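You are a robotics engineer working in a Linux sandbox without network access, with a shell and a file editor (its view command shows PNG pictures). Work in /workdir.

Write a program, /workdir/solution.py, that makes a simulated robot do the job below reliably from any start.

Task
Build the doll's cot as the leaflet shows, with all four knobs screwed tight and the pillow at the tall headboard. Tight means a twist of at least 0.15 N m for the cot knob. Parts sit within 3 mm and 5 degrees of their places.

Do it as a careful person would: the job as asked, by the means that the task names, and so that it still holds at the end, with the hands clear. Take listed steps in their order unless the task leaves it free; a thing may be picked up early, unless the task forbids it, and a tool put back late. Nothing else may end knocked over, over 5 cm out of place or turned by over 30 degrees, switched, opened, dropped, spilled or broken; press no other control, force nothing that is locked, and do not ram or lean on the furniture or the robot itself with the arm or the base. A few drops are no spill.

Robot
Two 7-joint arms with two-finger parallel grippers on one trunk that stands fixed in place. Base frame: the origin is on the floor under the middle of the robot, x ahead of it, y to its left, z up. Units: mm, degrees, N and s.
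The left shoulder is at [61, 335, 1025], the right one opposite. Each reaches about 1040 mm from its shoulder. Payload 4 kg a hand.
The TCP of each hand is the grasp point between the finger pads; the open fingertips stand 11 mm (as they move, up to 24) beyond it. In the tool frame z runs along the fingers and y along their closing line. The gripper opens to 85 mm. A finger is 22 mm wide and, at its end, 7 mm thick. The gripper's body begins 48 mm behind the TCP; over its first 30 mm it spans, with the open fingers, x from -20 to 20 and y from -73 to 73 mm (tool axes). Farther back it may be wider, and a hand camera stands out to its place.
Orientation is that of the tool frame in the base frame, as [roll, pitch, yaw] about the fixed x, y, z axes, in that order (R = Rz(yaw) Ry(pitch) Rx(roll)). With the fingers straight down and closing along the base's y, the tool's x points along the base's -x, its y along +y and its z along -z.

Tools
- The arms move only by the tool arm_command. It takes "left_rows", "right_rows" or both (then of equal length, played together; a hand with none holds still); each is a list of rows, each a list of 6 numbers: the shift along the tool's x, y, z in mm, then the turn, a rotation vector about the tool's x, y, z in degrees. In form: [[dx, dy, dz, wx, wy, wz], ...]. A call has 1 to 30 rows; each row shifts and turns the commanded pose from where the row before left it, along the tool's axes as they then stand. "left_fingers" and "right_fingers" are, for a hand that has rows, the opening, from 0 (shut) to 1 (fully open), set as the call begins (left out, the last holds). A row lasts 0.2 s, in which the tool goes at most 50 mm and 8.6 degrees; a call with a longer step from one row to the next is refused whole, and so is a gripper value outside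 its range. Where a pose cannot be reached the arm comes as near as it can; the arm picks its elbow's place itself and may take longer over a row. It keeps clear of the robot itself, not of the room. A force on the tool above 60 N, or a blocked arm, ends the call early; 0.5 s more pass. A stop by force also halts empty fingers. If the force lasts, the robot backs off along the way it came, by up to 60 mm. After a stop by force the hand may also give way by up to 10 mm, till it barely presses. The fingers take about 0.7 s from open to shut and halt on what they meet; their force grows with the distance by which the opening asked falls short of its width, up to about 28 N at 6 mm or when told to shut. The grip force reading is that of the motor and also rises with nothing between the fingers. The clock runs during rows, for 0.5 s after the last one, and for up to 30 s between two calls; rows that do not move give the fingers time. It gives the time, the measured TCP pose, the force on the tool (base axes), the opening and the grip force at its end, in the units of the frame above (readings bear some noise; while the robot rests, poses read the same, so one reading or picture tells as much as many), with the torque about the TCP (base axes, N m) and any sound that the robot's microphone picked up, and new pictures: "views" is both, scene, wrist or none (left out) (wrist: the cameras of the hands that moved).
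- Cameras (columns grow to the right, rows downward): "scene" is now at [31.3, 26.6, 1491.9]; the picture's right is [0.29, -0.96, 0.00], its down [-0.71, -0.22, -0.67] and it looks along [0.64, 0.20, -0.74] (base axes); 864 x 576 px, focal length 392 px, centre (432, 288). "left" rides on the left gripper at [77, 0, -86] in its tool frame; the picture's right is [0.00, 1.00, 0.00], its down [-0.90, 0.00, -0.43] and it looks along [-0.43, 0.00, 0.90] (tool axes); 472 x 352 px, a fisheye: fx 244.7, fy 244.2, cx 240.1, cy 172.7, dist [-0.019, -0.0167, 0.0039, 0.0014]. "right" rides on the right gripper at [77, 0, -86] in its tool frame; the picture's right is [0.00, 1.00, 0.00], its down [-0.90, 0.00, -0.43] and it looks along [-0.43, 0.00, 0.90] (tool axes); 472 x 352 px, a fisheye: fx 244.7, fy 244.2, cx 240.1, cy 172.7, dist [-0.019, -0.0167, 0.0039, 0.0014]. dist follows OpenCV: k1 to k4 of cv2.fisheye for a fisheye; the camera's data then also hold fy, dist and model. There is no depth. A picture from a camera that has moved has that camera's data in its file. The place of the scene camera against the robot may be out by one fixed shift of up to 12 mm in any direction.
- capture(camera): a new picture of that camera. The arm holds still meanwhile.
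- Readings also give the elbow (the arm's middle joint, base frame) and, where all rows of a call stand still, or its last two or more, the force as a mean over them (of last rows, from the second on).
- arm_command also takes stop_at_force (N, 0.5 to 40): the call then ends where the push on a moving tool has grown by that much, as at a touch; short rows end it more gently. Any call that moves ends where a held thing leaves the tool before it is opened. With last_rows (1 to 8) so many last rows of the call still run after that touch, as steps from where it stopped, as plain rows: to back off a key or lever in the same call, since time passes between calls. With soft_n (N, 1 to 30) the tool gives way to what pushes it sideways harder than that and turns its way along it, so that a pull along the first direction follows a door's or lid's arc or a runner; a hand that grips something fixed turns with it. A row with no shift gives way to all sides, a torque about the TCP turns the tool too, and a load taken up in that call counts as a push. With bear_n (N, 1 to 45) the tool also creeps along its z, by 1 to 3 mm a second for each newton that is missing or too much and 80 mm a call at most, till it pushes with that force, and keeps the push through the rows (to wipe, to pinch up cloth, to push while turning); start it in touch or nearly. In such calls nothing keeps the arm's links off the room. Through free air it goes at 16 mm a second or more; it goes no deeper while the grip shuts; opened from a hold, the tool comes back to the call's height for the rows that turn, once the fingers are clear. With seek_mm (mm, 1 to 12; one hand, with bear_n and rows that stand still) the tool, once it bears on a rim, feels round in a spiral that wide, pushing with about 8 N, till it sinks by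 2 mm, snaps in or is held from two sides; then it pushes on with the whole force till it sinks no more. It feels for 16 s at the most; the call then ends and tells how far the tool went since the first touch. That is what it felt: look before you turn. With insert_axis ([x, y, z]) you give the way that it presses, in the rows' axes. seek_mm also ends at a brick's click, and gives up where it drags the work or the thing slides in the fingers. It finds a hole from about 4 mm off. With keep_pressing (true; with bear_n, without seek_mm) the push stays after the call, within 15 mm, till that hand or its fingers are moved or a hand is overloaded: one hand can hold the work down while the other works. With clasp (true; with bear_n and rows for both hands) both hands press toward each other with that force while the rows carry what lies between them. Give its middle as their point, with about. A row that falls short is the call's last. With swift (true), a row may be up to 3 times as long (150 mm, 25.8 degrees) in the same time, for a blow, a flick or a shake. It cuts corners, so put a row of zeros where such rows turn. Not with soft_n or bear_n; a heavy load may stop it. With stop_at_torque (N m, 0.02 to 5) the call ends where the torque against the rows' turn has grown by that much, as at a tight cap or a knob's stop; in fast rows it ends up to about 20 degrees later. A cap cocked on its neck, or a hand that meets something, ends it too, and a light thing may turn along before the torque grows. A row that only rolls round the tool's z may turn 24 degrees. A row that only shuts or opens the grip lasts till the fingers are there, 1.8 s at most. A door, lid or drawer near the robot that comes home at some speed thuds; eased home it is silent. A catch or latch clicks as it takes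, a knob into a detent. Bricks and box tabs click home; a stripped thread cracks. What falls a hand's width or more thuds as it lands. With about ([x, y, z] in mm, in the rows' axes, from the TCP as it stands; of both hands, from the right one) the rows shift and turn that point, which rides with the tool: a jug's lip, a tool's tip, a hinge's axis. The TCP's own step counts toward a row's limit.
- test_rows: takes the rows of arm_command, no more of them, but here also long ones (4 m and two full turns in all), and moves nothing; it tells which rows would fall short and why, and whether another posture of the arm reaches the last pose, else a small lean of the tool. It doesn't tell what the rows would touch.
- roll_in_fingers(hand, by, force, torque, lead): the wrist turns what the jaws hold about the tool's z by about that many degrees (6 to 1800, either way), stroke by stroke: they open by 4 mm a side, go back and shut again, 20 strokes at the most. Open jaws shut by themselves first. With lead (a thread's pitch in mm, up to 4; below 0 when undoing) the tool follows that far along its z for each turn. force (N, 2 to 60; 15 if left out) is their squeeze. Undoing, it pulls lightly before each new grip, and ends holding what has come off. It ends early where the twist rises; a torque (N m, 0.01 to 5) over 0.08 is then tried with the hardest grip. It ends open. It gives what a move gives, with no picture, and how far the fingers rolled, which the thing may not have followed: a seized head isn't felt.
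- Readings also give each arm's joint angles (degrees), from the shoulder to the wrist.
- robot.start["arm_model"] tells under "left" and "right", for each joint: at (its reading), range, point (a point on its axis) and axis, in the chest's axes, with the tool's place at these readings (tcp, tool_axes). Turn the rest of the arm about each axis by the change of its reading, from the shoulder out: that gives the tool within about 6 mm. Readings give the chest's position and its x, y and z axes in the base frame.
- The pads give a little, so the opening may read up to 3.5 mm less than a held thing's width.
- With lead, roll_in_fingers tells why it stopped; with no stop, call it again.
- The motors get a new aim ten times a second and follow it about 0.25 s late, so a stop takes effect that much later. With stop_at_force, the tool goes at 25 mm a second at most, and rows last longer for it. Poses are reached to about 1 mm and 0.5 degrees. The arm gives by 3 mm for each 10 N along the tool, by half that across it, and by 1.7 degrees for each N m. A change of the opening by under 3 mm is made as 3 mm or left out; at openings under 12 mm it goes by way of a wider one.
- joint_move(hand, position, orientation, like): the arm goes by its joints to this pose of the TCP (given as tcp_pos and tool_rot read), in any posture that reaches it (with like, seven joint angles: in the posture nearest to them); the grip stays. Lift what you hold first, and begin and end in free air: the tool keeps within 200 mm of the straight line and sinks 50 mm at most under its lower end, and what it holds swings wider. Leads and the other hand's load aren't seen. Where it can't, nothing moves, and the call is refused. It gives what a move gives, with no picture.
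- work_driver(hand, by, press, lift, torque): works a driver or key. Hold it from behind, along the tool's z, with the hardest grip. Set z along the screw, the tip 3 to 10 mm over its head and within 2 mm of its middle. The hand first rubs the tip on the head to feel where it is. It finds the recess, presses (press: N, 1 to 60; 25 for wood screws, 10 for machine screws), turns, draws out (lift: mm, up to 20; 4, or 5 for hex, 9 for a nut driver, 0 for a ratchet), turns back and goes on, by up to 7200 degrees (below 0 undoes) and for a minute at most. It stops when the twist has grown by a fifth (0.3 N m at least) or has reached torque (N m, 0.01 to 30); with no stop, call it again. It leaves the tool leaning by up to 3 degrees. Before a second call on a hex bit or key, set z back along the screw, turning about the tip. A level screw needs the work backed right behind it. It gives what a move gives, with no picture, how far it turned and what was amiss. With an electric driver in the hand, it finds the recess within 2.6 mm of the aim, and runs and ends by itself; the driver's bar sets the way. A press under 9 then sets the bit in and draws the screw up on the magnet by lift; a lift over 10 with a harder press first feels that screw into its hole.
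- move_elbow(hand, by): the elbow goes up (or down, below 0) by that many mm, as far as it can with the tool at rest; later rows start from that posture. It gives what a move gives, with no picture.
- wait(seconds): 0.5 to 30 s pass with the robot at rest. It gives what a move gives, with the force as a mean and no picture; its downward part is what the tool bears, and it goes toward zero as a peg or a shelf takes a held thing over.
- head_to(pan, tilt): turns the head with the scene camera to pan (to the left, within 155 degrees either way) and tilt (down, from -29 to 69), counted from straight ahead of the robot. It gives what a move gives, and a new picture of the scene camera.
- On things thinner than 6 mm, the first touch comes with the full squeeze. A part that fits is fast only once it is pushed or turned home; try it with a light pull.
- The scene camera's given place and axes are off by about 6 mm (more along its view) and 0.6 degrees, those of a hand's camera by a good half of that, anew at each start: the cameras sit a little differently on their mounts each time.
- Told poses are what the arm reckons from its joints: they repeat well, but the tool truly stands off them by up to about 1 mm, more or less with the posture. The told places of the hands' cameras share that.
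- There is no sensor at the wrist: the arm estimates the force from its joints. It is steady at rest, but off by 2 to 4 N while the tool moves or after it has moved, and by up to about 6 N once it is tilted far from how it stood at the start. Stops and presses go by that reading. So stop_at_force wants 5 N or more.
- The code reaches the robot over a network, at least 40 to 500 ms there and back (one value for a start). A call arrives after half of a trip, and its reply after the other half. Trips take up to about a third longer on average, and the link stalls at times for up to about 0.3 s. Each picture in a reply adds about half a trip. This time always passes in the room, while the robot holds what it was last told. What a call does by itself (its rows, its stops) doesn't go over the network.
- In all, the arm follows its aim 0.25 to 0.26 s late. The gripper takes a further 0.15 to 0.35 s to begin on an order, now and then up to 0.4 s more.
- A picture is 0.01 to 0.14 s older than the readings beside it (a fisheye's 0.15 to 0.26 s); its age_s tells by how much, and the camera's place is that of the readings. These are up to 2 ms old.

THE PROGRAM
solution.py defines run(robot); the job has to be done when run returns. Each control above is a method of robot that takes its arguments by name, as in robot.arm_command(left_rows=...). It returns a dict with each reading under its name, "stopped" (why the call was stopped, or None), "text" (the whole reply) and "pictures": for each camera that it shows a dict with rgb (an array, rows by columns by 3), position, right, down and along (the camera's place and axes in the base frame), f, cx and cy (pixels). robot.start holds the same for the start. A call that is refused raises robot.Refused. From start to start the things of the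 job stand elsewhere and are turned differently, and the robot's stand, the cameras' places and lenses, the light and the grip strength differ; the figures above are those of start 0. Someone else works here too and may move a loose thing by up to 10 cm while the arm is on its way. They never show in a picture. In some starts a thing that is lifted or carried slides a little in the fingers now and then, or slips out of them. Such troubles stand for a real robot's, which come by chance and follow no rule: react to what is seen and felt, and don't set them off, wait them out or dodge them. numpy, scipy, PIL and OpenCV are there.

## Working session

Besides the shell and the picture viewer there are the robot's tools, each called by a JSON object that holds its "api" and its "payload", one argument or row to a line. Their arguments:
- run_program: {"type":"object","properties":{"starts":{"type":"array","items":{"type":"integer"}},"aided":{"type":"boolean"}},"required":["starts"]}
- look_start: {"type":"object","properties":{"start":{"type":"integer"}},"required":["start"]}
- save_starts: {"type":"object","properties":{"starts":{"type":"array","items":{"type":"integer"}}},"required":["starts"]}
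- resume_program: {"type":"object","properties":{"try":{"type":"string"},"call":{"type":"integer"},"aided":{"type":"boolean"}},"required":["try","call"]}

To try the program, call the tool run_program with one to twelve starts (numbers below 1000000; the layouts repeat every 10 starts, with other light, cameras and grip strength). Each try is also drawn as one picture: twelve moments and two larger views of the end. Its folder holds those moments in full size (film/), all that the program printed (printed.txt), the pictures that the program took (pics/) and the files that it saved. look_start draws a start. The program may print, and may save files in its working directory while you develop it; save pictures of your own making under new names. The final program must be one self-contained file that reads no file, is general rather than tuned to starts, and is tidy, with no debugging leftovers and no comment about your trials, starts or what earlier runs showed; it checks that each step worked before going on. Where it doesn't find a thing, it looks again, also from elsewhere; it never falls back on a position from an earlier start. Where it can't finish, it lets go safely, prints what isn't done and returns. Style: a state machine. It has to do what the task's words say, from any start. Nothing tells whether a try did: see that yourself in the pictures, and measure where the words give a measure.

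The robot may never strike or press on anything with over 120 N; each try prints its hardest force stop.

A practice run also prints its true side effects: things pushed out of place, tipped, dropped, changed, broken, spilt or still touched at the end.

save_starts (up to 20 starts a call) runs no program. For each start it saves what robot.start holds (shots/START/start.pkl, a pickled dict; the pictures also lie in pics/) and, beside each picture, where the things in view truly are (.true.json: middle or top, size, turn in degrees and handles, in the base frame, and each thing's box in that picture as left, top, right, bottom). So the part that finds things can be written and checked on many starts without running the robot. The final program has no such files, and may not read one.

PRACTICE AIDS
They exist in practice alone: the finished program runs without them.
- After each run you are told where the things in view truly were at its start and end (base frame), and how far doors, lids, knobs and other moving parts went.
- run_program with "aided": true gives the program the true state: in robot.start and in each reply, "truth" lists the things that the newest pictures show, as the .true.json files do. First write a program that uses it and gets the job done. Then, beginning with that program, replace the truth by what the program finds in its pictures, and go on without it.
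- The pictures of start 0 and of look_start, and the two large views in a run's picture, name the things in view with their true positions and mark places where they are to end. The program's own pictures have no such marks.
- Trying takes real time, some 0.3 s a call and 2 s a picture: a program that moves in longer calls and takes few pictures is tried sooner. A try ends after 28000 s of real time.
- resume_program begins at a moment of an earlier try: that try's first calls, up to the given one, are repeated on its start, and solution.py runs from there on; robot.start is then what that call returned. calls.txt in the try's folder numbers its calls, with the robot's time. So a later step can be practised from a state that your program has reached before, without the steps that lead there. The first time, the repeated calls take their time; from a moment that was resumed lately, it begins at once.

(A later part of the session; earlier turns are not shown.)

```bash
cd /workdir; cat src/20_vision.py src/40_job.py
```

```text
# ---------------------------------------------------------------- seeing

# For each colour: weights on red, green and blue (each over the table's) and the least step in hue that is an edge.
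TINTS = {"white": ((0.55, -1, 0.45), 0.06), "pink": ((1, -1, 0), 0.2), "yellow": ((1, 0, -1), 0.15),
         "brown": ((1, -1, 0), 0.15), "wood": ((1, 0, -1), 0.15), "dark": ((0, -1, 0), 0.2), "light": ((0, 1, 0), 0.2)}
CELL = 2.0


class View:
    """One picture and the pose of the camera that took it."""

    def __init__(self, picture, pose):
        self.rgb, self.pose = np.asarray(picture["rgb"]), pose
        self.focal = np.array([picture["f"], picture["fy"]], float)
        self.centre = np.array([picture["cx"], picture["cy"]], float)
        self.dist = picture["dist"]

    @property
    def eye(self):
        return at(self.pose)

    def within(self, T):
        """The same picture, with the camera's pose given in the frame T."""
        other = copy(self)
        other.pose = inv(T) @ self.pose
        return other

    def bulge(self, t):
        return 1 + sum(k * t ** (2 * i + 2) for i, k in enumerate(self.dist))

    def project(self, points):
        q = (np.asarray(points, float) - self.eye) @ self.pose[:3, :3]
        r = norm(q[..., :2]) + 1e-9
        t = np.minimum(np.arctan2(r, q[..., 2]), 1.5)
        return q[..., :2] * (t * self.bulge(t) / r)[..., None] * self.focal + self.centre

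    def ray(self, pixels):
        m = (np.asarray(pixels, float) - self.centre) / self.focal
        t = r = norm(m)[..., None] + 1e-9
        for _ in range(8):
            t = r / self.bulge(t)
        return np.concatenate([m * np.sin(t) / r, np.cos(t)], -1) @ self.pose[:3, :3].T

    def hit(self, pixels, z):
        ray = self.ray(pixels)
        return self.eye + ray * (z - self.eye[2]) / ray[..., 2:]

    def sample(self, image, points):
        uv = self.project(points).astype(np.float32)
        grid = uv.reshape(-1, uv.shape[-2], 2)
        return cv2.remap(image.astype(np.float32), grid, None, cv2.INTER_LINEAR).reshape(uv.shape[:-1] + image.shape[2:])

    @cached_property
    def levels(self):
        """Each channel over that of the green table, which takes out the light and the colour cast."""
        soft = cv2.blur(self.rgb.astype(np.float32), (5, 5))
        red, green, blue = np.moveaxis(soft, 2, 0)
        table = (green > 1.02 * red) & (green > 1.1 * blue) & (green > 70) & (green < 250)
        if table.sum() < 300:
            raise Trouble("the table is not in view")
        return (self.rgb + np.float32(1)) / np.median(soft[table], axis=0)

    @cached_property
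    def masks(self):
        red, green, blue = np.moveaxis(np.log(cv2.GaussianBlur(self.levels, (0, 0), 0.8)), 2, 0)
        a, b = red - green, blue - green
        dark = (np.maximum(red, green) < -0.8).astype(np.uint8)
        dark = cv2.morphologyEx(dark, cv2.MORPH_OPEN, np.ones((7, 7), np.uint8))
        return {"clear": cv2.dilate(dark, np.ones((7, 7), np.uint8)) == 0,
                "table": np.hypot(a, b) < 0.09,
                "white": (a + b > 0.15) & (b > 0) & (a < 0.33) & (green > -0.25),
                "blue": (b - a > 0.12) & (b > 0.15) & (green > -0.1),
                "pink": (a > 0.36) & (b > 0.08),
                "yellow": (a - b > 0.22) & (a < 0.32) & (green > -0.05),
                "brown": (a > 0.2) & (a - b > 0.3) & (green < 0.05)}

    @cached_property
    def spots(self):
        """The middles of small dark holes in bright faces."""
        grey = self.levels.mean(2)
        face = cv2.morphologyEx(grey, cv2.MORPH_CLOSE, cv2.getStructuringElement(cv2.MORPH_ELLIPSE, (21, 21)))
        depth = 1 - grey / face
        count, labels, boxes, _ = cv2.connectedComponentsWithStats(((depth > 0.33) & (face > 0.85)).astype(np.uint8))
        found = [(-99.0, -99.0)]
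        for i in range(1, count):
            x, y, w, h, area = boxes[i]
            if area < 4 or max(w, h) > 19 or area < 0.5 * w * h or min(x, y) < 1:
                continue
            box = np.s_[y - 1:y + h + 1, x - 1:x + w + 1]
            weight = cv2.dilate((labels[box] == i).astype(np.uint8), np.ones((3, 3), np.uint8))
            m = cv2.moments(weight * np.clip(depth[box] - 0.1, 0, 0.35))
            found.append((x - 1 + m["m10"] / m["m00"], y - 1 + m["m01"] / m["m00"]))
        return np.array(found)

    def holes(self, points, reach):
        """For holes expected at these points: which are seen within reach, and at what pixels."""
        gaps = norm(self.project(points)[:, None] - self.spots)
        return gaps.min(1) < reach * self.focal[0] / norm(points - self.eye), self.spots[gaps.argmin(1)]

    def steps(self, colour, points, ways, outs, reach):
        """How far along outs the colour ends (NaN where it does not), and which points can be seen at all.

        The step in hue, which shading leaves alone, picks the edge; the step in tint places it exactly.
        """
        weights, least = TINTS[colour]
        pixel = np.median(norm(points - self.eye)) / self.focal[0]
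        s = np.arange(-np.ceil(2 * reach / pixel) - 5, np.ceil(2 * reach / pixel) + 6) * pixel / 2
        lines = points[:, None] + outs[:, None] * s[:, None]
        clear = self.sample(self.masks["clear"] | (colour == "dark"), lines)[:, 4:-4] > 0.99
        levels = np.mean([self.sample(self.levels, lines + k * ways[:, None]) for k in (-1.5, 0, 1.5)], axis=0)
        tint = levels @ weights
        hue = tint if colour in ("dark", "light") else tint / np.maximum(levels.mean(2), 0.3)
        total = np.cumsum(np.pad([hue, tint], ((0, 0), (0, 0), (1, 0))), axis=2)
        hue, tint = ((total[..., 4:-5] - total[..., :-9]) - (total[..., 9:] - total[..., 5:-4])) / 4
        s, rows = s[4:-4], np.arange(len(points))
        rough = (hue * clear * (1 - 0.4 * (s / s[-1]) ** 2)).argmax(1)
        best = np.where(np.abs(np.arange(len(s)) - rough[:, None]) < 3, tint, -9)[:, 1:-1].argmax(1) + 1
        before, peak, after = (tint[rows, best + k] for k in (-1, 0, 1))
        bend = np.minimum(before - 2 * peak + after, -1e-6)
        offset = s[best] + np.clip((before - after) / (2 * bend), -1, 1) * pixel / 2
        found = (hue[rows, rough] > least) & clear[rows, best]
        before_floor = self.sample(self.masks["brown"], points + 4 * pixel * outs) > 0.5
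        return np.where(found, offset, np.nan), clear[:, len(s) // 2] & (found | ~before_floor | (colour != "white"))

    def plan(self, image, low, high, z):
        """The image as seen from straight above, on the level z: rows run along x, columns along y."""
        x, y = np.meshgrid(np.arange(low[0], high[0], CELL), np.arange(low[1], high[1], CELL), indexing="ij")
        return self.sample(image, np.stack([x, y, 0 * x + z], -1))

    def search(self, part, low, high, z, count=1):
        """The best matches of the part's plan with its middle between low and high, as (score, pose)."""
        half = int(max(norm(p).max() for p in part.plan) / CELL) + 8
        low, high = np.subtract(low, half * CELL), np.add(high, (half + 1) * CELL)
        plan = self.plan(np.where(self.masks[part.colour], 1.0, -1.0) * self.masks["clear"], low, high, z)
        yaws = np.arange(0, part.period, 3.0 if part is RAIL else 6.0)
        scores = []
        for yaw in yaws:
            inside = drawn(part, yaw, half)
            gap = cv2.distanceTransform(1 - inside, cv2.DIST_L2, 3) * CELL
            ring = (gap > 5) & (gap < 13)
            scores.append(cv2.matchTemplate(plan, np.float32(inside / inside.sum() - ring / ring.sum()) / 2, cv2.TM_CCORR))
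        best, which = np.max(scores, axis=0), np.argmax(scores, axis=0)
        found = []
        for _ in range(count):
            i, j = np.unravel_index(best.argmax(), best.shape)
            yaw = yaws[which[i, j]]
            found.append((best[i, j], flat(*(low + CELL * (np.array([i, j]) + half)), z, yaw)))
            taken = cv2.dilate(drawn(part, yaw, half), np.ones((7, 7), np.uint8))
            wide = np.pad(best, half)
            wide[i:i + 2 * half + 1, j:j + 2 * half + 1][taken > 0] = -1
            best = wide[half:-half, half:-half]
        return found


def drawn(part, yaw, half):
    image = np.zeros((2 * half + 1, 2 * half + 1), np.uint8)
    for polygon in part.plan:
        cells = polygon @ turn(z=yaw)[:2, :2].T / CELL + half
        cv2.fillPoly(image, [np.int32(cells[:, ::-1] * 16)], 1, shift=4)
    return image


def fit(views, part, pose, free=(0, 1, 5), around=(), reaches=(8, 5, 3, 2, 2), cue=None):
    """Moves the pose, along the free ones of its own six ways, till the part's outline and holes meet the pictures.

    around are other solids, which may hide it. Gives the pose and the share of the outline in view that lies on an edge.
    """
    free, support = list(free), 0.0
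    alike = [solid for solid in around if solid.colour in (part.colour, "blue" if part.colour == "white" else None)]
    for reach in reaches:
        rows, visible = [np.zeros((0, 8))], 0
        for view in views:
            R, eye = pose[:3, :3], place(inv(pose), view.eye)
            p, way, out = part.outline(eye)
            shown = np.isinf(first_hit(alike, view.eye, place(pose, p + 3 * out)))
            for side in (-2, 2):
                shown &= first_hit(around, view.eye, place(pose, p + side * out)) > 0.98
            if shown.any():
                p, way, out = p[shown], way[shown], out[shown]
                gap, clear = view.steps(cue or part.colour, place(pose, p), way @ R.T, out @ R.T, reach)
                visible += clear.sum()
                rows.append(np.c_[p, out, gap, 0.3 + 0.4 * norm(p - eye) / view.focal[0]][~np.isnan(gap)])
            if len(part.holes):
                seen, spots = view.holes(place(pose, part.holes), reach)
                for hole, ray in zip(part.holes[seen], view.ray(spots[seen]) @ R):
                    rows.append([[*hole, *a, a @ (eye - hole), 0.25] for a in aimed(hole, ray, (1, 0.3, 0.2))[:3, :2].T])
                    visible += 2
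        rows = np.vstack(rows)
        if len(rows) < 8:
            return pose, 0.0
        p, out, gap, noise = rows[:, :3], rows[:, 3:6], rows[:, 6], rows[:, 7]
        A = np.c_[out, np.radians(np.cross(p, out))][:, free]
        step = np.zeros(6)
        for spread in (reach, reach / 2, 1, 1):
            miss = (gap - A @ step[free]) / noise
            weight = 1 / noise ** 2 / (1 + (miss / max(spread, 1)) ** 2)
            step[free] = np.linalg.solve(A.T * weight @ A + 0.01 * np.eye(len(free)), A.T * weight @ gap)
        pose = pose @ twist(step)
        support = (np.abs(gap - A @ step[free]) < 0.5 + 2 * noise).sum() / max(visible, 12)
    return pose, support


# ---------------------------------------------------------------- finding and handling things

BENCH_LOW, BENCH_HIGH = (490, -230), (940, 680)   # where the kit is looked for
WIDTHS = {RAIL: 16.0, KNOB: 24.0, PILLOW: 44.0, FOOTBOARD: 16.0, HEADBOARD: 16.0}   # where they are gripped
CLEAR = 172.0   # nothing of the kit stands higher than this over the table
SPARE = 18.0   # the fingers open by this much more


class Bench:
    """The two arms and what is known of the things on the table."""

    def __init__(self, robot):
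        self.link = Link(robot)
        self.left, self.right = Arm(self.link, "left"), Arm(self.link, "right")
        self.table = 740.0
        self.loose = {RAIL: [], KNOB: [], PILLOW: [], FOOTBOARD: [], HEADBOARD: []}
        self.rack = self.cot = None
        self.racked = list(RACK_HOLES)
        self.boards, self.spindles, self.rails, self.knobs = [], [], [], []

    def other(self, arm):
        return self.right if arm is self.left else self.left

    def level(self, part):
        return self.table + part.height

    # ------------------------------------------------------------ getting about

    def home(self, arm):
        T = down((440, 470 if arm is self.left else -330, 1080))
        if norm(at(arm.pose) - at(T)) > 10:
            if arm.pose[2, 3] < self.table + 240:
                arm.move(self.raised(arm, shift(z=self.table + 250 - arm.pose[2, 3]) @ arm.pose))
            arm.swing(T)

    def raised(self, arm, T):
        """T lifted till the fingers and their load are over all that stands on the table, and drawn into reach."""
        low = min([T[2, 3] - TIP] + [solid.edges[:, 0, 2].min() for solid in arm.carried(T)])
        T = shift(z=max(0.0, self.table + CLEAR - low)) @ T
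        while arm.stretch(T) > 715:
            T = shift(*3 * unit((arm.shoulder - at(T)) * [1, 1, 0])) @ T
        return T

    def travel(self, arm, T, fingers=None):
        """To T, over the top of all that stands on the table."""
        here = arm.pose
        if apart(here, T) < 12 and norm(untwist(inv(here) @ T)[3:]) < 10:
            arm.move(T, fingers=fingers)
        elif fingers is None or abs(fingers - arm.opening) < 3:
            arm.move(self.raised(arm, here), self.raised(arm, T), T)
        else:
            arm.move(self.raised(arm, here))
            arm.move(self.raised(arm, T), T, fingers=fingers)

    def built(self):
        """The cot as far as it is built."""
        solids, taken = list(BASE.solids), list(self.spindles)
        holes = [(x, y, RAIL_TOP) for y in self.rails for x in SPINDLE_X]
        for board in self.boards:
            solids += board.placed(board.seat)
            taken += [(board.end * POST_X, y) for y in (-ROW_Y, ROW_Y)]
        for x, y in self.spindles:
            solids += SPINDLE.placed(shift(x, y))
        for y in self.rails:
            solids += RAIL.placed(shift(0, y, RAIL_TOP - RAIL.height))
        for x, y in self.knobs:
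            solids += KNOB.placed(shift(x, y, RAIL_TOP + BALL_UP))
        cot = Part("cot", "white", solids, PLATE_TOP, holes + [hole for hole in BASE.holes if tuple(hole[:2]) not in taken])
        cot.plan = BASE.plan
        return cot

    def scene(self, but=None):
        """The solids of all that is known to be on the table or in a hand, but for the thing at that pose or in that hand."""
        things = [(part, T) for part, poses in self.loose.items() for T in poses]
        things += [(arm.load, arm.pose @ arm.held) for arm in (self.left, self.right) if arm.load and arm is not but]
        if self.rack is not None:
            things += [(RACK, self.rack)] + [(SPINDLE, self.rack @ shift(*hole)) for hole in self.racked]
        if self.cot is not None:
            things.append((self.built(), self.cot))
        return [solid for part, T in things if T is not but for solid in part.placed(T)]

    # ------------------------------------------------------------ looking

    def spot(self, views, part, low=BENCH_LOW, high=BENCH_HIGH, count=1):
        """Up to count poses of this kind of part, the surest first."""
        found = []
        for view in views:
            for score, T in view.search(part, low, high, self.level(part), count + 1):
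                if score > 0.45:
                    T, support = fit([view], part, T)
                    if support > 0.45:
                        found.append((score * min(support, 1), T))
        poses = []
        for _, T in sorted(found, key=lambda f: -f[0]):
            if all(np.abs(place(inv(P), at(T))[:2] / np.abs(part.plan[0]).max(0)).max() > 1.4 for P in poses):
                poses.append(T)
        return poses[:count]

    def look(self, arm, target, distance, yaw=0.0, lean=0, fingers=None):
        self.travel(arm, arm.viewpoint(np.r_[target[:2], self.table], distance, yaw, lean), fingers=fingers)
        return arm.view()

    def find(self, arm, part, near, count=1):
        """Looks for the part round where it was last seen, from one side after another."""
        for yaw, reach in ((0, 130), (-70, 130), (70, 200), (0, 350)):
            view = self.look(arm, at(near), 280 + reach, yaw)
            found = self.spot([view], part, at(near)[:2] - reach, at(near)[:2] + reach, count)
            if found:
                return like(min(found, key=lambda T: apart(T, near)), near, part.period)
        raise Trouble(f"the {part.name} is not found")

    def find_cot(self, arm):
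        cot, around = self.built(), self.scene(but=self.cot)
        for yaw in (0, -70, 70):
            view = self.look(arm, at(self.cot), 420, yaw)
            rough = view.search(MATTRESS, at(self.cot)[:2] - 140, at(self.cot)[:2] + 140, self.level(MATTRESS))[0][1]
            guesses = [like(rough, self.cot, 180) @ shift(x, y, -MATTRESS_TOP) for x in (-24, -12, 0, 12, 24) for y in (-9, 0, 9)]
            T, support = max((fit([view], cot, T, around=around) for T in guesses + [self.cot]), key=lambda f: f[1])
            if support > 0.55:
                self.cot = T
                return
        raise Trouble("the cot is not found")

    def check_cot(self, arm, view):
        """Measures the cot anew; tells whether it still stood where it was thought to."""
        T, support = fit([view], self.built(), self.cot, around=self.scene(but=self.cot))
        if support < 0.5 or apart(T, self.cot) > 9:
            self.find_cot(arm)
            return False
        moved, self.cot = untwist(inv(self.cot) @ T), T
        return norm(moved[:2]) < 4 and abs(moved[5]) < 1.5

    def hover(self, arm, goal, fingers=None):
        """Brings the hand to a pose given in the cot's frame, and measures the cot from there."""
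        for _ in range(4):
            self.travel(arm, self.cot @ goal, fingers)
            view = arm.view()
            if self.check_cot(arm, view):
                return view
        raise Trouble("the cot does not stay where it was seen")

    def in_hand(self, arm, view, free, **options):
        """Measures anew how the load sits in the hand; tells whether it was seen."""
        pose, support = fit([view], arm.load, arm.pose @ arm.held, free, self.scene(but=arm), **options)
        self.note(arm.load.name, 'in hand', untwist(inv(arm.pose @ arm.held) @ pose), round(support, 2))
        if support > 0.4:
            arm.held = inv(arm.pose) @ pose
        return support > 0.4

    def free_spot(self, view, part, wish, margin):
        """The pose nearest to wish where the part would lie on bare table, with that margin round it."""
        half = int((norm(part.plan[0]).max() + margin) / CELL) + 2
        need = cv2.distanceTransform(1 - drawn(part, yaw_of(wish), half), cv2.DIST_L2, 3) * CELL <= margin
        low = at(wish)[:2] - 150 - half * CELL
        bare = view.plan(view.masks["table"] & view.masks["clear"], low, at(wish)[:2] + 150 + half * CELL, self.table)
        cells = np.argwhere(cv2.matchTemplate(1 - bare, np.float32(need), cv2.TM_CCORR) < 4)
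        spots = low + CELL * (cells + half)
        for x, y in spots[np.argsort(norm(spots - at(wish)[:2]))][::5]:
            if self.left.stretch(down((x, y, self.table + 30))) < 690:
                return flat(x, y, self.level(part), yaw_of(wish))
        raise Trouble(f"there is no free place for the {part.name}")

    # ------------------------------------------------------------ taking and putting down

    def best_grasp(self, arm, part, pose, grasps):
        """Of (cost, tool pose in the part's frame), the one in reach that suits best and has room."""
        points, best = np.vstack([solid.edges[:, 0] for solid in self.scene(but=pose)]), None
        points = points[norm(points - at(pose)) < 250]
        for cost, G in grasps:
            T = pose @ G
            if arm.reaches(T, 705) and arm.reaches(T @ shift(z=-60), 715):
                gap = min(room(T @ shift(z=-back), WIDTHS[part] + SPARE, points) for back in (0, 30))
                cost += 6 * max(0, 12 - gap) + 0.3 * max(0, arm.stretch(T) - 670) + abs(arm.joints(T)[6]) / 30
                if best is None or cost < best[0]:
                    best = cost, G

    def take(self, arm, part, index, grasps):
        """Takes a loose part off the table, after a last look from close by."""
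        poses, width, opening = self.loose[part], WIDTHS[part], WIDTHS[part] + SPARE
        self.home(self.other(arm))
        for _ in range(4):
            G = self.best_grasp(arm, part, poses[index], grasps)
            if G is None:
                raise Trouble(f"the {part.name} is out of the {arm.side} hand's reach")
            self.travel(arm, poses[index] @ G @ shift(z=-55), fingers=opening)
            T, support = fit([arm.view()], part, poses[index], around=self.scene(but=poses[index]))
            if support < 0.55 or apart(T, poses[index]) > 9:
                poses[index] = self.find(arm, part, poses[index])
                continue
            poses[index] = T
            break
        else:
            raise Trouble(f"the {part.name} does not stay where it was seen")
        goal = T @ G
        arm.move(goal @ shift(z=-28))
        arm.settle(goal @ shift(z=-28), 0.6)
        if arm.feel(at(goal) - at(arm.pose), 9) and norm(at(goal) - at(arm.pose)) > 2.5:
            arm.move(goal @ shift(z=-55))
            raise Trouble(f"the fingers met something over the {part.name}")
        arm.settle(goal, 0.7)
        arm.grip(0)
        if not arm.holds(width, 3 + width / 10):
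            arm.grip(opening)
            arm.move(goal @ shift(z=-55))
            raise Trouble(f"the {part.name} is not between the fingers")
        poses.pop(index)
        arm.hold(part, inv(arm.pose) @ T)
        arm.held[1, 3] = inv(G)[1, 3]
        arm.move(shift(z=30) @ arm.pose, step=20)

    def put_down(self, arm, pose):
        part, goal = arm.load, pose @ inv(arm.held)
        self.travel(arm, shift(z=12) @ goal)
        arm.feel(at(goal) - at(arm.pose) - 0.5 * UP, 7, 2.0)
        arm.let_go(arm.opening + 16)
        arm.move(goal @ shift(z=-50))
        self.loose[part].append(pose)
```

```bash
cd /workdir; cat src/50_states.py
```

```text
# ---------------------------------------------------------------- the job

LEAN = 18.0   # the hand that sets a board leans by this in the board's plane, for reach
SEARCH = ((0, 0), (0, 0), (1.5, 0), (-1.5, 0), (0, 1.5), (0, -1.5))   # where a part that will not go in is tried
HEEL = 58.0   # from the hand's middle to that of the pillow that it pushes
STROKE = 60.0   # the fingers turn a knob by this much at a time, which keeps them off the headboard
WATCH = shift(10, -10, 60 + TIP) @ turn(y=12) @ down((0, 0, 0), -90)   # from where the left hand sees the headboard's feet


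def crown_grasp(board, depth):
    """The hand astride the board's crown, in the board's frame."""
    s = board.end
    return aimed((-3 * s, board.top - depth, 0), (s * sin(LEAN), -cos(LEAN), 0), (s, 0, 0))


def leg_grasps():
    """The fingers on either side of a lying board's leg, just short of the panel and of the table."""
    grasps = []
    for lean in (25, 15, 35, 5, 45):
        corner = 10.2 + max(0.0, 22 * sin(lean) - 10.5) * cos(lean) / sin(lean)
        way = np.array([0, sin(lean), -cos(lean)])
        for x in (-ROW_Y, ROW_Y):
            tip = np.array([x, corner - 11 * cos(lean), -6.5 + 11 * sin(lean)])
            grasps.append((abs(lean - 23), aimed(tip - TIP * way, way, (0, 1, 0))))
    return grasps


def top_grasps(tip, yaws, leans=(0,)):
    """The hand from above with its fingertips at that height in the part's frame."""
    return [(abs(lean), flat(0, 0, tip + 11 * abs(sin(lean)), yaw) @ turn(y=-lean) @ down((0, 0, TIP)))
            for yaw in yaws for lean in leans]


GRASPS = {RAIL: top_grasps(-5, (0, 180)), KNOB: top_grasps(-10, range(0, 360, 15), (0, 10, 20)),
          PILLOW: top_grasps(-7, (0, 180), (0, 15)), FOOTBOARD: leg_grasps(), HEADBOARD: leg_grasps()}


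class Job(Bench):
    """The state machine. Each state is a method; it names the next one, or leaves that to choose."""

    def __init__(self, robot):
        super().__init__(robot)
        self.state = "survey"
        self.troubles = Counter()
        self.unpressed = None   # a board that stands in its holes and is still to be pressed home
        self.stud = None        # where a knob stands that is still to be screwed down
        self.laid = False

    def step(self):
        self.state = getattr(self, self.state)() or "choose"

    def run(self):
        while self.state != "end":
            try:
                self.step()
            except Trouble as trouble:
                self.note('TROUBLE', self.state, trouble)
                stage = tuple(self.undone())
                self.troubles[stage] += 1
                self.state = "recover" if self.troubles[stage] < 4 else "end"

    def undone(self):
        counts = (("boards", 2 - len(self.boards)), ("spindles", 8 - len(self.spindles)), ("rails", 2 - len(self.rails)),
                  ("knobs", 4 - len(self.knobs)), ("pillow", 1 - self.laid))
        return [f"{name} ({count})" for name, count in counts if count]

    def choose(self):
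        """The next thing to do, in the leaflet's order."""
        load = self.left.load or self.right.load
        if self.rack is None:
            return "survey"
        if self.unpressed:
            return "press_board"
        if not self.boards and load in (RAIL, KNOB):
            return "park"
        if not self.boards and not load and (self.in_the_way(RAIL, 50) or self.in_the_way(KNOB, 25)):
            return "clear_way"
        if self.boards and not self.rails and not load and self.off_site():
            return "bring_near"
        if len(self.boards) < 2:
            return "set_board" if self.taker.load else "hand_over" if load else "fetch_board"
        if len(self.spindles) < 8:
            return "set_spindle" if load else "fetch_spindle"
        if len(self.rails) < 2:
            return "set_rail" if load else "fetch_rail"
        if self.right.load:
            return "park"
        if len(self.knobs) < 4:
            return "screw" if self.stud else "set_knob" if load else "fetch_knob"
        if not self.laid:
            return "lay_pillow" if load else "nudge" if self.in_cot(self.loose[PILLOW][0]) else "fetch_pillow"
        return "finish"

    def recover(self):
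        """Notes what has left the fingers, gets the hands clear and measures the cot anew."""
        for arm in (self.left, self.right):
            arm.rows(STILL * 4)
            if arm.load and not arm.holds(arm.width, 3):
                T = arm.pose @ arm.held
                self.note('LOST', arm.load.name, at(T))
                if arm.load is SPINDLE:
                    return "end"
                self.loose[arm.load].insert(0, flat(*at(T)[:2], self.level(arm.load), yaw_of(T)))
                arm.load = None
            if not arm.load:
                arm.grip(min(arm.opening + 14, 85))
                if arm.pose[2, 3] < self.table + 240:
                    arm.move(arm.pose @ shift(z=-50))
        for arm in (self.left, self.right):
            if not arm.load:
                self.home(arm)
        if self.rack is not None and not self.right.load:
            self.find_cot(self.left)

    def finish(self):
        for arm in (self.left, self.right):
            self.home(arm)
        return "end"

    # ------------------------------------------------------------ before the first step

    def survey(self):
        for arm in (self.right, self.left):
            self.home(arm)
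        views = [self.look(arm, (730, 200 + 190 * arm.sign), 520, 0, 25, 85) for arm in (self.right, self.left)]
        base = self.spot(views, BASE)
        if not base:
            raise Trouble("the base is not found")
        self.cot = base[0]
        tools = [view.pose @ inv(arm.mount) for view, arm in zip(views, (self.right, self.left))]
        heights = self.calibrate(self.left, ((300, 0, 10), (270, 80, 0), (270, -80, 0)))
        heights += self.calibrate(self.right, ((300, 0, 0), (300, 60, 0), (300, -50, 0)))
        self.table = np.median(heights) - PLATE_TOP
        self.cot[2, 3] = self.level(BASE)
        if not -110 < wrap(yaw_of(self.cot) - 135) < 90:
            self.cot = self.cot @ turn(z=180)
        if wrap(yaw_of(self.cot) - 135) < -90:
            self.cot = self.cot @ turn(z=180)
        for view, tool, arm in zip(views, tools, (self.right, self.left)):
            view.pose = tool @ arm.mount
        for part, count in ((RAIL, 2), (KNOB, 4), (PILLOW, 1), (FOOTBOARD, 1), (HEADBOARD, 1)):
            self.loose[part] = self.spot(views, part, count=count)
            if len(self.loose[part]) < count:
                raise Trouble(f"a {part.name} is not found")
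        rack = self.spot(views, RACK)
        if not rack:
            raise Trouble("the rack is not found")
        self.rack = rack[0]
        self.note(self.table, {p.name: [(*at(T)[:2].round().tolist(), round(yaw_of(T))) for T in v] for p, v in self.loose.items()}, at(self.rack), at(self.cot), yaw_of(self.cot))

    def calibrate(self, arm, stands):
        """Finds how the camera truly sits: its place by the open pads, its tilt by the level base."""
        self.home(self.other(arm))
        shots = [(self.look(arm, at(self.cot), *stand, fingers=85), arm.pose) for stand in stands]
        for _ in range(3):
            for view, _ in shots:
                view.pose = arm.mount
            pads, support = fit([view for view, _ in shots], PADS, np.eye(4), (0, 1, 2, 5))
            mount, bases = inv(pads) @ arm.mount, []
            for view, tool in shots:
                view.pose = tool @ mount
                T, share = fit([view], BASE, self.cot, range(6), reaches=(12, 6, 3, 2, 2))
                if share > 0.7 and angle(T[:3, 2], UP) < 2.5:
                    bases.append((T, np.degrees(np.cross(T[:3, 2], UP)) @ view.pose[:3, :3]))
            if support < 0.5 or len(bases) < 2:
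                raise Trouble(f"the {arm.side} camera could not be set")
            arm.mount = mount @ turn(*np.mean([tilt for _, tilt in bases], axis=0))
        self.note(arm.side, untwist(inv(MOUNT) @ arm.mount), [T[2, 3].round(1) for T, _ in bases])
        self.cot = flat(*at(bases[-1][0]), yaw_of(bases[-1][0]))
        return [T[2, 3] for T, _ in bases]

    def site(self):
        """Where the cot is built: the left hand reaches all of it upright, and the rack is clear of it."""
        return flat(615, min(265.0, self.rack[1, 3] - 240), self.level(BASE), 90)

    def drag_path(self):
        """Poses of the base on its way to the site: toward the robot first, so that it has room to turn."""
        site, swing = self.site(), wrap(90 - yaw_of(self.cot))
        middle = at(site) + [np.clip(self.cot[0, 3] - site[0, 3], 0, abs(swing)), 0, 0]
        return ([flat(*p, yaw_of(self.cot)) for p in along(at(self.cot), middle, 8)]
                + [flat(*middle, a[0]) for a in along([yaw_of(self.cot)], [yaw_of(self.cot) + swing], 2.5)]
                + [flat(*p, 90) for p in along(middle, at(site), 8)] + [site])

    def in_the_way(self, part, margin):
        shape = np.c_[part.plan[0], np.zeros(len(part.plan[0]))] if part is not RAIL else part.holes
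        path = self.drag_path()
        return [i for i, T in enumerate(self.loose[part])
                if min(norm(np.maximum(np.abs(place(inv(B) @ T, shape)[:, :2]) - [134, 78], 0)).min() for B in path) < margin]

    def off_site(self):
        miss = untwist(inv(self.site()) @ self.cot)
        slack = 1 if len(self.boards) < 2 else 3
        return norm(miss[:2]) > 14 * slack or abs(miss[5]) > 5 * slack

    def clear_way(self):
        """Picks up what lies where the cot is to be built."""
        part, blocking = next((part, blocking) for part, margin in ((RAIL, 50), (KNOB, 25))
                              for blocking in [self.in_the_way(part, margin)] if blocking)
        self.ferry(part, blocking[0])

    def ferry(self, part, index):
        """Picks up a part that is to lie elsewhere, with a hand that reaches both places."""
        arm = self.right if part is not RAIL and self.best_grasp(self.right, part, self.loose[part][index], GRASPS[part]) is not None else self.left
        wish = flat(self.rack[0, 3] - 70, self.rack[1, 3] + 235, 0, 90) if part is RAIL else flat(560, 10, 0)
        self.home(self.other(arm))
        self.parking = self.free_spot(self.look(arm, at(wish) + [30, 0, 0], 380, 0, 15, 85), part, wish, 26)
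        self.take(arm, part, index, GRASPS[part])

    def park(self):
        arm = self.left if self.left.load else self.right
        options = [self.parking @ turn(z=a) for a in np.arange(0, 360, max(arm.load.period, 15))]
        self.put_down(arm, min(options, key=lambda T: abs(arm.joints(T @ inv(arm.held))[6]) / 3 + arm.stretch(T @ inv(arm.held))))

    # ------------------------------------------------------------ step 2: the boards

    @property
    def board(self):
        return HEADBOARD if self.boards else FOOTBOARD

    @property
    def taker(self):
        return self.right if self.boards else self.left

    def fetch_board(self):
        self.take(self.other(self.taker), self.board, 0, GRASPS[self.board])

    def hand_over(self):
        """The hand that has lifted the board by a leg gives it to the other, which takes it by the crown."""
        board, taker, giver = self.board, self.taker, self.other(self.taker)
        rise = 53 - angle(giver.held[:3, 2], -UP) / 2
        s = taker.sign
        station = aimed((640, -10 - 50 * s, self.table + 130), (0, -s * sin(rise), cos(rise)), (s, 0, 0))
        self.travel(giver, station @ inv(giver.held))
        if not self.in_hand(giver, giver.view(), (1, 2, 3), reaches=(14, 8, 5, 3, 2, 2), cue="light"):
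            raise Trouble(f"the {board.name} is not seen in the hand")
        pose, G = giver.pose @ giver.held, crown_grasp(board, 22)
        taker.move(pose @ G @ shift(z=-130), pose @ G @ shift(z=-55), fingers=40)
        taker.settle(pose @ G @ shift(z=-55), 0.8)
        if taker.feel(at(pose @ G) - at(taker.pose), 9):
            raise Trouble(f"the {taker.side} hand met the {board.name}")
        taker.grip(0)
        if not taker.holds(8):
            raise Trouble(f"the {taker.side} hand has not got the {board.name}")
        taker.hold(board, inv(G))
        giver.let_go(36)
        stand = aimed((0, 0, 0), (0, s * cos(68), -sin(68)), (0, s, 0))
        stand = shift(*place(pose, [0, 45, 0]) - 220 * stand[:3, 2]) @ stand @ turn(y=6) @ shift(*-at(MOUNT))
        giver.move(giver.pose @ shift(z=-60), stand)
        if not self.in_hand(taker, giver.view(), (0, 1, 5), reaches=(12, 8, 5, 3, 2, 2)):
            raise Trouble(f"the {board.name} is not seen in the hand")
        self.home(giver)
        taker.move(shift(z=70) @ taker.pose)

    def plug(self, arm, seat, rest, clear, slack, free, watcher=None):
        """Sets the load into its seat on the cot.

        It first stands the load at rest beside the seat, which tells how far it reaches from the fingers now, and
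        looks at it there. Then it comes down from clear over the seat, and has to get within slack of it.
        """
        name = arm.load.name
        for miss in SEARCH:
            self.hover(arm, shift(z=20) @ rest @ inv(arm.held))
            goal = self.cot @ rest @ inv(arm.held)
            arm.settle(shift(z=18) @ goal, 1.0)
            if not arm.feel(-35 * UP, 7, 2.0):
                raise Trouble(f"the {name} is not in the hand")
            self.note(name, 'slid', round(arm.pose[2, 3] - goal[2, 3], 1))
            arm.held = inv(arm.pose) @ shift(z=goal[2, 3] - arm.pose[2, 3]) @ arm.pose @ arm.held
            view = self.hover(watcher, WATCH, fingers=0) if watcher else arm.view()
            self.in_hand(arm, view, free)
            if watcher:
                watcher.move(self.raised(watcher, self.cot @ shift(60) @ WATCH))
            elif not self.check_cot(arm, view):
                continue
            goal = self.cot @ shift(*miss) @ seat @ inv(arm.held)
            arm.move(shift(z=goal[2, 3] + clear - arm.pose[2, 3]) @ arm.pose, shift(z=clear) @ goal)
            arm.settle(shift(z=clear) @ goal)
            arm.circle_down(*self.dither)
            self.note('circled', (at(arm.pose) - at(goal)).round(1), arm.read('force'))
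            arm.feel((goal[2, 3] - 8 - arm.pose[2, 3]) * UP, 8, 1.5)
            self.note('high', (at(arm.pose) - at(goal)).round(1), arm.read('force'))
            if arm.pose[2, 3] - goal[2, 3] < slack:
                return
            arm.move(shift(z=clear) @ arm.pose, step=10)
        raise Trouble(f"the {name} does not go into its place")

    def set_board(self):
        board, arm = self.board, self.taker
        watcher = self.left if board is HEADBOARD else None
        self.plug(arm, board.seat, shift(0, -8, DOWEL) @ board.seat, DOWEL + 3, 5, (0, 2, 4) if watcher else (0,), watcher)
        arm.let_go(30)
        self.boards.append(board)
        self.unpressed = board
        arm.move(arm.pose @ shift(z=-60))

    def press_board(self):
        board = self.unpressed
        arm, s = self.left if board is FOOTBOARD else self.right, board.end
        lean = next((a for a in range(0, 40, 5) if arm.reaches(self.cot @ board.seat @ aimed(
            (0, board.top + 40, 0), (s * sin(a), -cos(a), 0), (0, 0, 1)), 690)), 35)
        way = np.array([s * sin(lean), -cos(lean), 0])
        tips = [board.seat @ aimed([0, board.top + 7 * sin(lean), 0] - TIP * way, way, (0, 0, side)) for side in (1, -1)]
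        goal = min(tips, key=lambda T: abs(arm.joints(self.cot @ T)[6]))
        self.home(self.other(arm))
        self.hover(arm, shift(z=25) @ goal, fingers=0)
        goal = self.cot @ goal
        arm.move(shift(z=14) @ goal)
        arm.feel(-25 * UP, 8, 3.0)
        touch = at(arm.pose) - at(goal)
        arm.feel(-35 * UP, 25, 2.5)
        self.note('press', touch, at(arm.pose) - at(goal), arm.read('force'))
        arm.move(shift(z=40) @ goal)
        self.unpressed = None

    def bring_near(self):
        """Slides the base to the site by its footboard."""
        arm, grasp = self.left, FOOTBOARD.seat @ crown_grasp(FOOTBOARD, 32)
        self.home(self.right)
        self.hover(arm, grasp @ shift(z=-65), fingers=30)
        arm.move(self.cot @ grasp @ shift(z=-60))
        if arm.feel(at(self.cot @ grasp) - at(arm.pose), 9):
            raise Trouble("the hand met the footboard")
        arm.grip(0)
        if not arm.holds(8):
            raise Trouble("the footboard is not between the fingers")
        path = [arm.pose] + [B @ inv(self.cot) @ arm.pose for B in self.drag_path()]
        arm.rows([untwist(inv(a) @ b) for a, b in zip(path, path[1:])])
        self.cot, self.unpressed = self.site(), FOOTBOARD
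        arm.grip(30)
        arm.move(arm.pose @ shift(z=-70))
        self.find_cot(arm)

    # ------------------------------------------------------------ step 3: the spindles

    def fetch_spindle(self):
        arm = self.left
        self.home(self.right)
        grasp = down((0, 0, 82), 0 if self.rack[1, 0] > 0 else 180)
        hole = self.racked[0]
        self.travel(arm, self.rack @ shift(*hole) @ shift(z=45) @ grasp, fingers=26)
        self.rack, support = fit([arm.view()], RACK, self.rack, around=self.scene(but=self.rack))
        goal = self.rack @ shift(*hole) @ grasp
        arm.settle(shift(z=40) @ goal, 0.6)
        if arm.feel(at(goal) - at(arm.pose), 9):
            raise Trouble("the fingers met a spindle")
        arm.settle(goal, 0.6)
        arm.grip(0)
        if not arm.holds(11.7):
            raise Trouble("no spindle is between the fingers")
        self.racked.pop(0)
        arm.hold(SPINDLE, inv(grasp) @ turn(z=yaw_of(grasp)))
        arm.move(shift(z=25) @ arm.pose, step=15)

    def set_spindle(self):
        arm = self.left
        hole = next((x, y) for y in (-ROW_Y, ROW_Y) for x in SPINDLE_X if (x, y) not in self.spindles)
        self.plug(arm, shift(*hole), shift(*hole) @ shift(-14, 0, PIN), PIN + 3, 3, (0, 1))
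        arm.let_go(26)
        self.spindles.append(hole)
        arm.move(shift(z=50) @ arm.pose)

    # ------------------------------------------------------------ step 4: the rails

    def fetch_rail(self):
        self.take(self.left, RAIL, 0, GRASPS[RAIL])

    def set_rail(self):
        arm = self.left
        row = next(y for y in (-ROW_Y, ROW_Y) if y not in self.rails)
        seat = flat(0, row, RAIL_TOP - RAIL.height, yaw_of(arm.held))
        self.plug(arm, seat, shift(7, 0, STUD_TOP - POST_TOP) @ seat, STUD_TOP - POST_TOP + 3, 1.5, (0, 1, 5))
        arm.let_go(32)
        self.rails.append(row)
        arm.move(shift(z=50) @ arm.pose)

    # ------------------------------------------------------------ step 5: the knobs

    def fetch(self, part, index, grasps):
        """Takes the part with the left hand, or has the right one bring it into its reach."""
        if self.best_grasp(self.left, part, self.loose[part][index], grasps) is None:
            self.ferry(part, index)
        else:
            self.take(self.left, part, index, grasps)

    def fetch_knob(self):
        self.fetch(KNOB, np.argmin([self.left.stretch(down(at(T))) for T in self.loose[KNOB]]), top_grasps(-11, range(0, 360, 15)))

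    def set_knob(self):
        arm = self.left
        x, y = next((x, y) for x in (POST_X, -POST_X) for y in (ROW_Y, -ROW_Y) if (x, y) not in self.knobs)
        arm.held = shift(*at(arm.held)) @ turn(x=180)
        seat = flat(x, y, RAIL_TOP + BALL_UP + THREAD, -90)
        self.plug(arm, seat, shift(-28 * np.sign(x), 0, -THREAD) @ seat, 6, 1.2, (0,))
        arm.roll(STROKE / 2, push=1.0)
        arm.let_go(35)
        self.stud = x, y
        for stroke in range(int((THREAD / PITCH - 1) * 360 / STROKE)):
            if stroke % 6 == 0:
                self.link.call("move_elbow", hand=arm.side, by=200)
                arm.move(self.cot @ self.astride(self.stud) @ turn(z=STROKE))
            arm.roll(-STROKE, fingers=35)
            arm.roll(STROKE, fingers=0)
            if not arm.holds(24):
                raise Trouble("the knob is not on its stud")
        arm.grip(35)

    def astride(self, stud):
        """The hand round the knob on that stud at the beginning of a stroke, in the cot's frame."""
        return shift(*stud, RAIL_TOP + BALL_UP - 6) @ down((0, 0, TIP), STROKE / 2 - 90)

    def screw(self):
        """Turns the knob stroke by stroke till it resists, then on with the hardest grip, till it resists for good."""
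        arm = self.left
        self.hover(arm, shift(z=30) @ self.astride(self.stud), fingers=35)
        start = self.cot @ self.astride(self.stud)
        arm.settle(shift(z=30) @ start, 0.6)
        if arm.feel(at(start) - at(arm.pose), 9):
            raise Trouble("the fingers met the knob")
        forced = False
        for stroke in range(int(1.5 * THREAD / PITCH * 360 / STROKE)):
            if stroke % 6 == 0:
                self.link.call("move_elbow", hand=arm.side, by=200)
            arm.move(start)
            reply = self.link.call("roll_in_fingers", hand=arm.side, by=STROKE, force=15, torque=0.2, lead=PITCH)
            resists = reply["stopped"]
            if resists:
                self.note('roll', stroke, reply["stopped"], reply["fingers rolled"])
            if resists and forced:
                break
            forced = bool(resists)
            if resists:
                arm.move(start)
                arm.grip(0)
                arm.roll(0.7 * STROKE, step=5)
                self.note('hard', arm.read('torque')[2], arm.read('grasp_force'))
                arm.grip(35)
        else:
            raise Trouble("the knob does not get tight")
        top = shift(z=6 + BALL) @ start
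        arm.move(shift(z=14) @ top)
        arm.grip(0)
        arm.feel(-22 * UP, 6, 2.0)
        high = arm.pose[2, 3] - top[2, 3]
        self.note('knob high', round(high, 1))
        arm.move(shift(z=25) @ top)
        if abs(high) > 2.5:
            raise Trouble("the knob is not down on the rail")
        self.knobs.append(self.stud)
        self.stud = None

    # ------------------------------------------------------------ step 6: the pillow

    def in_cot(self, pose):
        return (np.abs(place(inv(self.cot), at(pose))[:2]) < [POST_X, ROW_Y]).all()

    def fetch_pillow(self):
        self.fetch(PILLOW, 0, top_grasps(-7, (0, 180), (7,)))

    def lay_pillow(self):
        """Lays the pillow on the mattress, as near to the headboard as the hand has room."""
        arm = self.left
        seat = flat(-28, 0, MATTRESS_TOP + PILLOW.height, yaw_of(arm.held) - 90)
        self.hover(arm, shift(z=125) @ seat @ inv(arm.held))
        goal = self.cot @ seat @ inv(arm.held)
        arm.move(shift(z=100) @ goal)
        arm.settle(shift(z=100) @ goal, 0.7)
        arm.feel(-80 * UP, 9)
        arm.settle(shift(z=20) @ goal, 0.5)
        arm.feel(-20.5 * UP, 7, 3.0)
        self.note('pillow', at(arm.pose) - at(goal), arm.opening, arm.read('grasp_force'))
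        arm.let_go(56)
        self.loose[PILLOW].append(self.cot @ seat)
        arm.move(shift(z=60) @ arm.pose, shift(z=125) @ arm.pose)

    def nudge(self):
        """Pushes the pillow along the mattress with the back of a finger, in stages, and steers it by that finger."""
        arm, hand = self.left, down((0, 0, MATTRESS_TOP + 2 + TIP), -90)
        heel, pushed = HEEL, None
        for _ in range(8):
            view = self.hover(arm, shift(0, 12, 135) @ hand, fingers=48)
            guess = self.loose[PILLOW][0]
            T, support = fit([view], PILLOW, guess, around=self.scene(but=guess), reaches=(14, 8, 5, 3, 2, 2))
            if support < 0.5:
                raise Trouble("the pillow is not seen on the mattress")
            self.loose[PILLOW][0] = T
            x, y, _ = place(inv(self.cot), at(T))
            askew = wrap(yaw_of(inv(self.cot) @ T) - 90, 180)
            self.note('pillow at', round(x, 1), round(y, 1), round(askew, 1), round(support, 2), pushed and round(pushed - x, 1))
            heel, left = heel if pushed is None else pushed - x, x - PILLOW_X
            if left < 1.2:
                self.laid = True
                return
            length = left if left < 10 else min(left - 6, 25)
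            line = self.cot @ flat(x, y, 0, 0 if left < 10 else np.clip(heading((left - 6, y)), -5, 5))
            start = line @ shift(heel + 5) @ hand
            arm.move(shift(z=100) @ start)
            if arm.feel(at(start) - at(arm.pose), 9):
                raise Trouble("the fingers met something in the cot")
            arm.settle(start, 0.6)
            arm.feel(at(line @ shift(heel - length) @ hand) - at(arm.pose), 9, 3.0)
            pushed = place(inv(self.cot), at(arm.pose))[0]
            self.loose[PILLOW][0] = line @ shift(-length) @ inv(line) @ T
            back = line @ shift(6) @ inv(line) @ arm.pose
            arm.move(back, shift(z=135) @ back)
        raise Trouble("the pillow does not get to the headboard")
```

```bash
cd /workdir; cat build.sh dev/tail.py dev/e5.py dev/e4.py dev/ed.py dev/tr.sh dev/m.py; ls runs 2>/dev/null | tail -30; ls
```

```text
#!/bin/bash
# build.sh [experiment-file]: dev build with logging
cd /workdir
cat src/*.py dev/tail.py > solution.py
if [ -n "$1" ]; then cat "$1" >> solution.py; else printf 'def dev_run(job):\n    job.run()\n' >> solution.py; fi
python -m py_compile solution.py && echo built


# ================================================================ dev harness
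import pickle, sys, traceback, time
np.set_printoptions(precision=2, suppress=True, linewidth=200)
LOG, DEV = [], dict(n=0, truth=[])
_call = Link.call
def where_from():
    f, names = sys._getframe(2), []
    while f and len(names) < 7:
        if f.f_code.co_name not in ('rows', 'run', '<listcomp>', '<module>', 'dev_run'): names.append(f.f_code.co_name)
        if f.f_code.co_name == 'run': break
        f = f.f_back
    return '<'.join(names)
def dev_call(self, name, **a):
    DEV['n'] += 1
    r = _call(self, name, **a)
    src = where_from()
    if r.get('truth') is not None and r.get('pictures'): DEV['truth'] = r['truth']
    q = self.readings
    with open('trace.txt', 'a') as f:
        side = a.get('hand') or a.get('camera') or ('left' if 'left_rows' in a else 'right')
        s = side if side != 'scene' else 'left'
        opts = {k: v for k, v in a.items() if not k.endswith('_rows') and k not in ('hand', 'position', 'orientation', 'like', 'camera')}
        extra = {k: v for k, v in r.items() if not k.startswith(('stopped', 'left j', 'right j', 'left_', 'right_', 'chest', 'head', 'text', 'truth', 'pictures')) and k != 't'}
        print(DEV['n'], q['t'], side[0], name[:5], src, opts or '', 'p', q[s + '_tcp_pos'], 'r', q[s + '_tool_rot'], 'F', q[s + '_force'], 'M', q[s + '_torque'], 'op', q[s + '_opening'], q[s + '_grasp_force'],
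              'j', [round(j) for j in q[s + '_joint angles']], r.get('stopped') or '', extra or '', file=f)
        if r.get('pictures') and r.get('truth'):
            print('     truth', ' '.join(f"{t['name'][4:8]}({t['centre'][0]:.0f},{t['centre'][1]:.0f},{t['centre'][2]:.0f})@{t.get('yaw')}/{t.get('tilt')}" for t in r['truth'] if t['name'].startswith('cot')), file=f)
    for cam, pic in (r.get('pictures') or {}).items():
        with open('log.pkl', 'ab') as f:
            pickle.dump((DEV['n'], src, cam, dict(pic), {k: v for k, v in q.items() if k not in ('pictures', 'arm_model')}, r.get('truth')), f)
    return r
Link.call = dev_call
def note(self, *a):
    if DEV.get('loud') or a[0] in ('TROUBLE', 'LOST'): print(f"[{DEV['n']} {self.link.readings['t']}]", *[str(x)[:150] for x in a])
    with open('trace.txt', 'a') as f: print('  ##', *a, file=f)
    if a[0] == 'LOST': self.link.call('capture', camera='scene')
Job.note = note
class P(pickle.Pickler):
    def persistent_id(self, o): return [k for k, v in globals().items() if v is o][0] if isinstance(o, Part) else None
class U(pickle.Unpickler):
    def persistent_load(self, k): return globals()[k]
_step = Job.step
def dev_step(self):
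    if DEV.get('until') and DEV['until'](): snapshot(self); self.state = 'end'; return
    if self.state != 'choose': snapshot(self); self.note('==', self.state)
    return _step(self)
Job.step = dev_step
_fit = fit
def fit(views, part, pose, *a, **k):
    T, s = _fit(views, part, pose, *a, **k)
    with open('trace.txt', 'a') as f: print(f'     fit {part.name} s={s:.2f} at {at(T)} yaw {yaw_of(T):.2f} d {untwist(inv(pose) @ T)}', file=f)
    return T, s
def snapshot(job):
    d = {k: v for k, v in job.__dict__.items() if k not in ('link', 'left', 'right')}
    d['arms'] = [{k: v for k, v in a.__dict__.items() if k != 'link'} for a in (job.left, job.right)]
    with open('states.pkl', 'ab') as f: P(f).dump((DEV['n'], d))
def restore(job, run, call):
    f = open(f'/workdir/runs/{run}/states.pkl', 'rb'); best = None
    while True:
        try: n, d = U(f).load()
        except EOFError: break
        if n <= call or best is None: best = (n, d)
    print('restored state of call', best[0])
    d = best[1]; l, r = d.pop('arms'); job.left.__dict__.update(l); job.right.__dict__.update(r); job.__dict__.update(d)
    DEV['n'] = call
def run(robot):
    job = Job(robot)
    try:
        dev_run(job)
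    except Exception:
        traceback.print_exc(file=sys.stdout)
    snapshot(job); print('END', job.undone())
def resume(job, *runs):
    t, best = job.link.readings['t'], []
    for run in runs:
        for line in open(f'/workdir/runs/{run}/trace.txt'):
            w = line.split()
            if w and w[0].isdigit() and abs(float(w[1]) - t) < 30:
                p = eval(line[line.index(' p [') + 3:line.index(' r [')])
                best.append((norm(np.subtract(p, job.link.readings[('left' if w[2] != 'r' else 'right') + '_tcp_pos'])) + abs(float(w[1]) - t) / 2, run, int(w[0])))
    miss, run, n = min(best)
    restore(job, run, n); job.troubles.clear(); print(run, n, job.state, round(miss, 2))
def until(job, test):
    DEV['until'] = test
    job.run()
def dev_run(job):
    global SEARCH
    DEV['loud']=1
    resume(job,*[f'024_start{s}' for s in (22,26)])
    arm=job.left; job.dither=(7.5,2.2)
    seat = flat(0, ROW_Y, RAIL_TOP - RAIL.height, yaw_of(arm.held))
    for miss in [(0,0),(0,0),(0.8,0),(0,0.8),(-0.8,0),(0,-0.8),(1.5,0),(0,1.5),(-1.2,-1.2)]:
        SEARCH=(miss,); print('---',miss)
        try:
            job.plug(arm, seat, shift(7, 0, STUD_TOP - POST_TOP) @ seat, STUD_TOP - POST_TOP + 2, 1.5, (0, 1, 5))
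            arm.move(shift(z=35)@arm.pose,step=4)
        except Trouble as t: print(t)
def dev_run(job):
    DEV['loud']=1
    resume(job,*[f'024_start{s}' for s in (20,22,26,27,29)])
    until(job,lambda: job.state=='fetch_spindle')
def sub(f,a,b):
    f='/workdir/src/'+{'g':'00_geometry','p':'10_parts','v':'20_vision','a':'30_arm','j':'40_job','s':'50_states'}[f]+'.py'
    s=open(f).read(); assert s.count(a)==1,(f,s.count(a),a); open(f,'w').write(s.replace(a,b))
def between(f,a,b,new):
    f='/workdir/src/'+{'g':'00_geometry','p':'10_parts','v':'20_vision','a':'30_arm','j':'40_job','s':'50_states'}[f]+'.py'
    s=open(f).read(); assert s.count(a)==1,(f,s.count(a),a); i=s.index(a); j=s.index(b,i+1) if b else len(s); open(f,'w').write(s[:i]+new+s[j:])
#!/bin/bash
# tr.sh RUN from to : compact trace
awk -v a=$2 -v b=$3 '/^[0-9]+ /{n=$1} n>=a&&n<=b' $(ls -d /workdir/runs/$1 2>/dev/null || ls -d /workdir/runs/$1* | head -1)/trace.txt | sed -E 's/ arm_c / /; s/<step<dev_step//; s/<dev_step//; s/<step//; s/ r \[[^]]*\] F/ F/; s/ M \[[^]]*\]//; s/spin\((580|620),[0-9]+,798\)@[-0-9.]+\/0 ?//g; s/(left|right)_//g' | cut -c1-${4:-250}
exec(open('/workdir/dev/v.py').read())
L=load(sys.argv[1]); ns=[]
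for a in sys.argv[4:]:
    if '-' in a: lo,hi=map(int,a.split('-')); ns+=[n for n in L if lo<=n<=hi]
    else: ns.append(int(a))
mont([L[n][3]['rgb'][:,:,::-1].copy() for n in ns],int(sys.argv[2]),'/workdir/pics/m.png',float(sys.argv[3]),[f"{n} {'<'.join(L[n][1].split('<')[1:3])}" for n in ns])
014_start2
015_start2
016_start2
017_start2
018_start2
019_start2
020_start2
021_start2
022_start2
023_start2
024_start1
024_start20
024_start21
024_start22
024_start23
024_start24
024_start25
024_start26
024_start27
024_start28
024_start29
024_start3
025_start20
026_start20
027_start20
028_start27
029_start27
030_start26
031_start26
032_start26
__pycache__
build.sh
dev
old
pics
runs
shots
solution.py
src
start0
```

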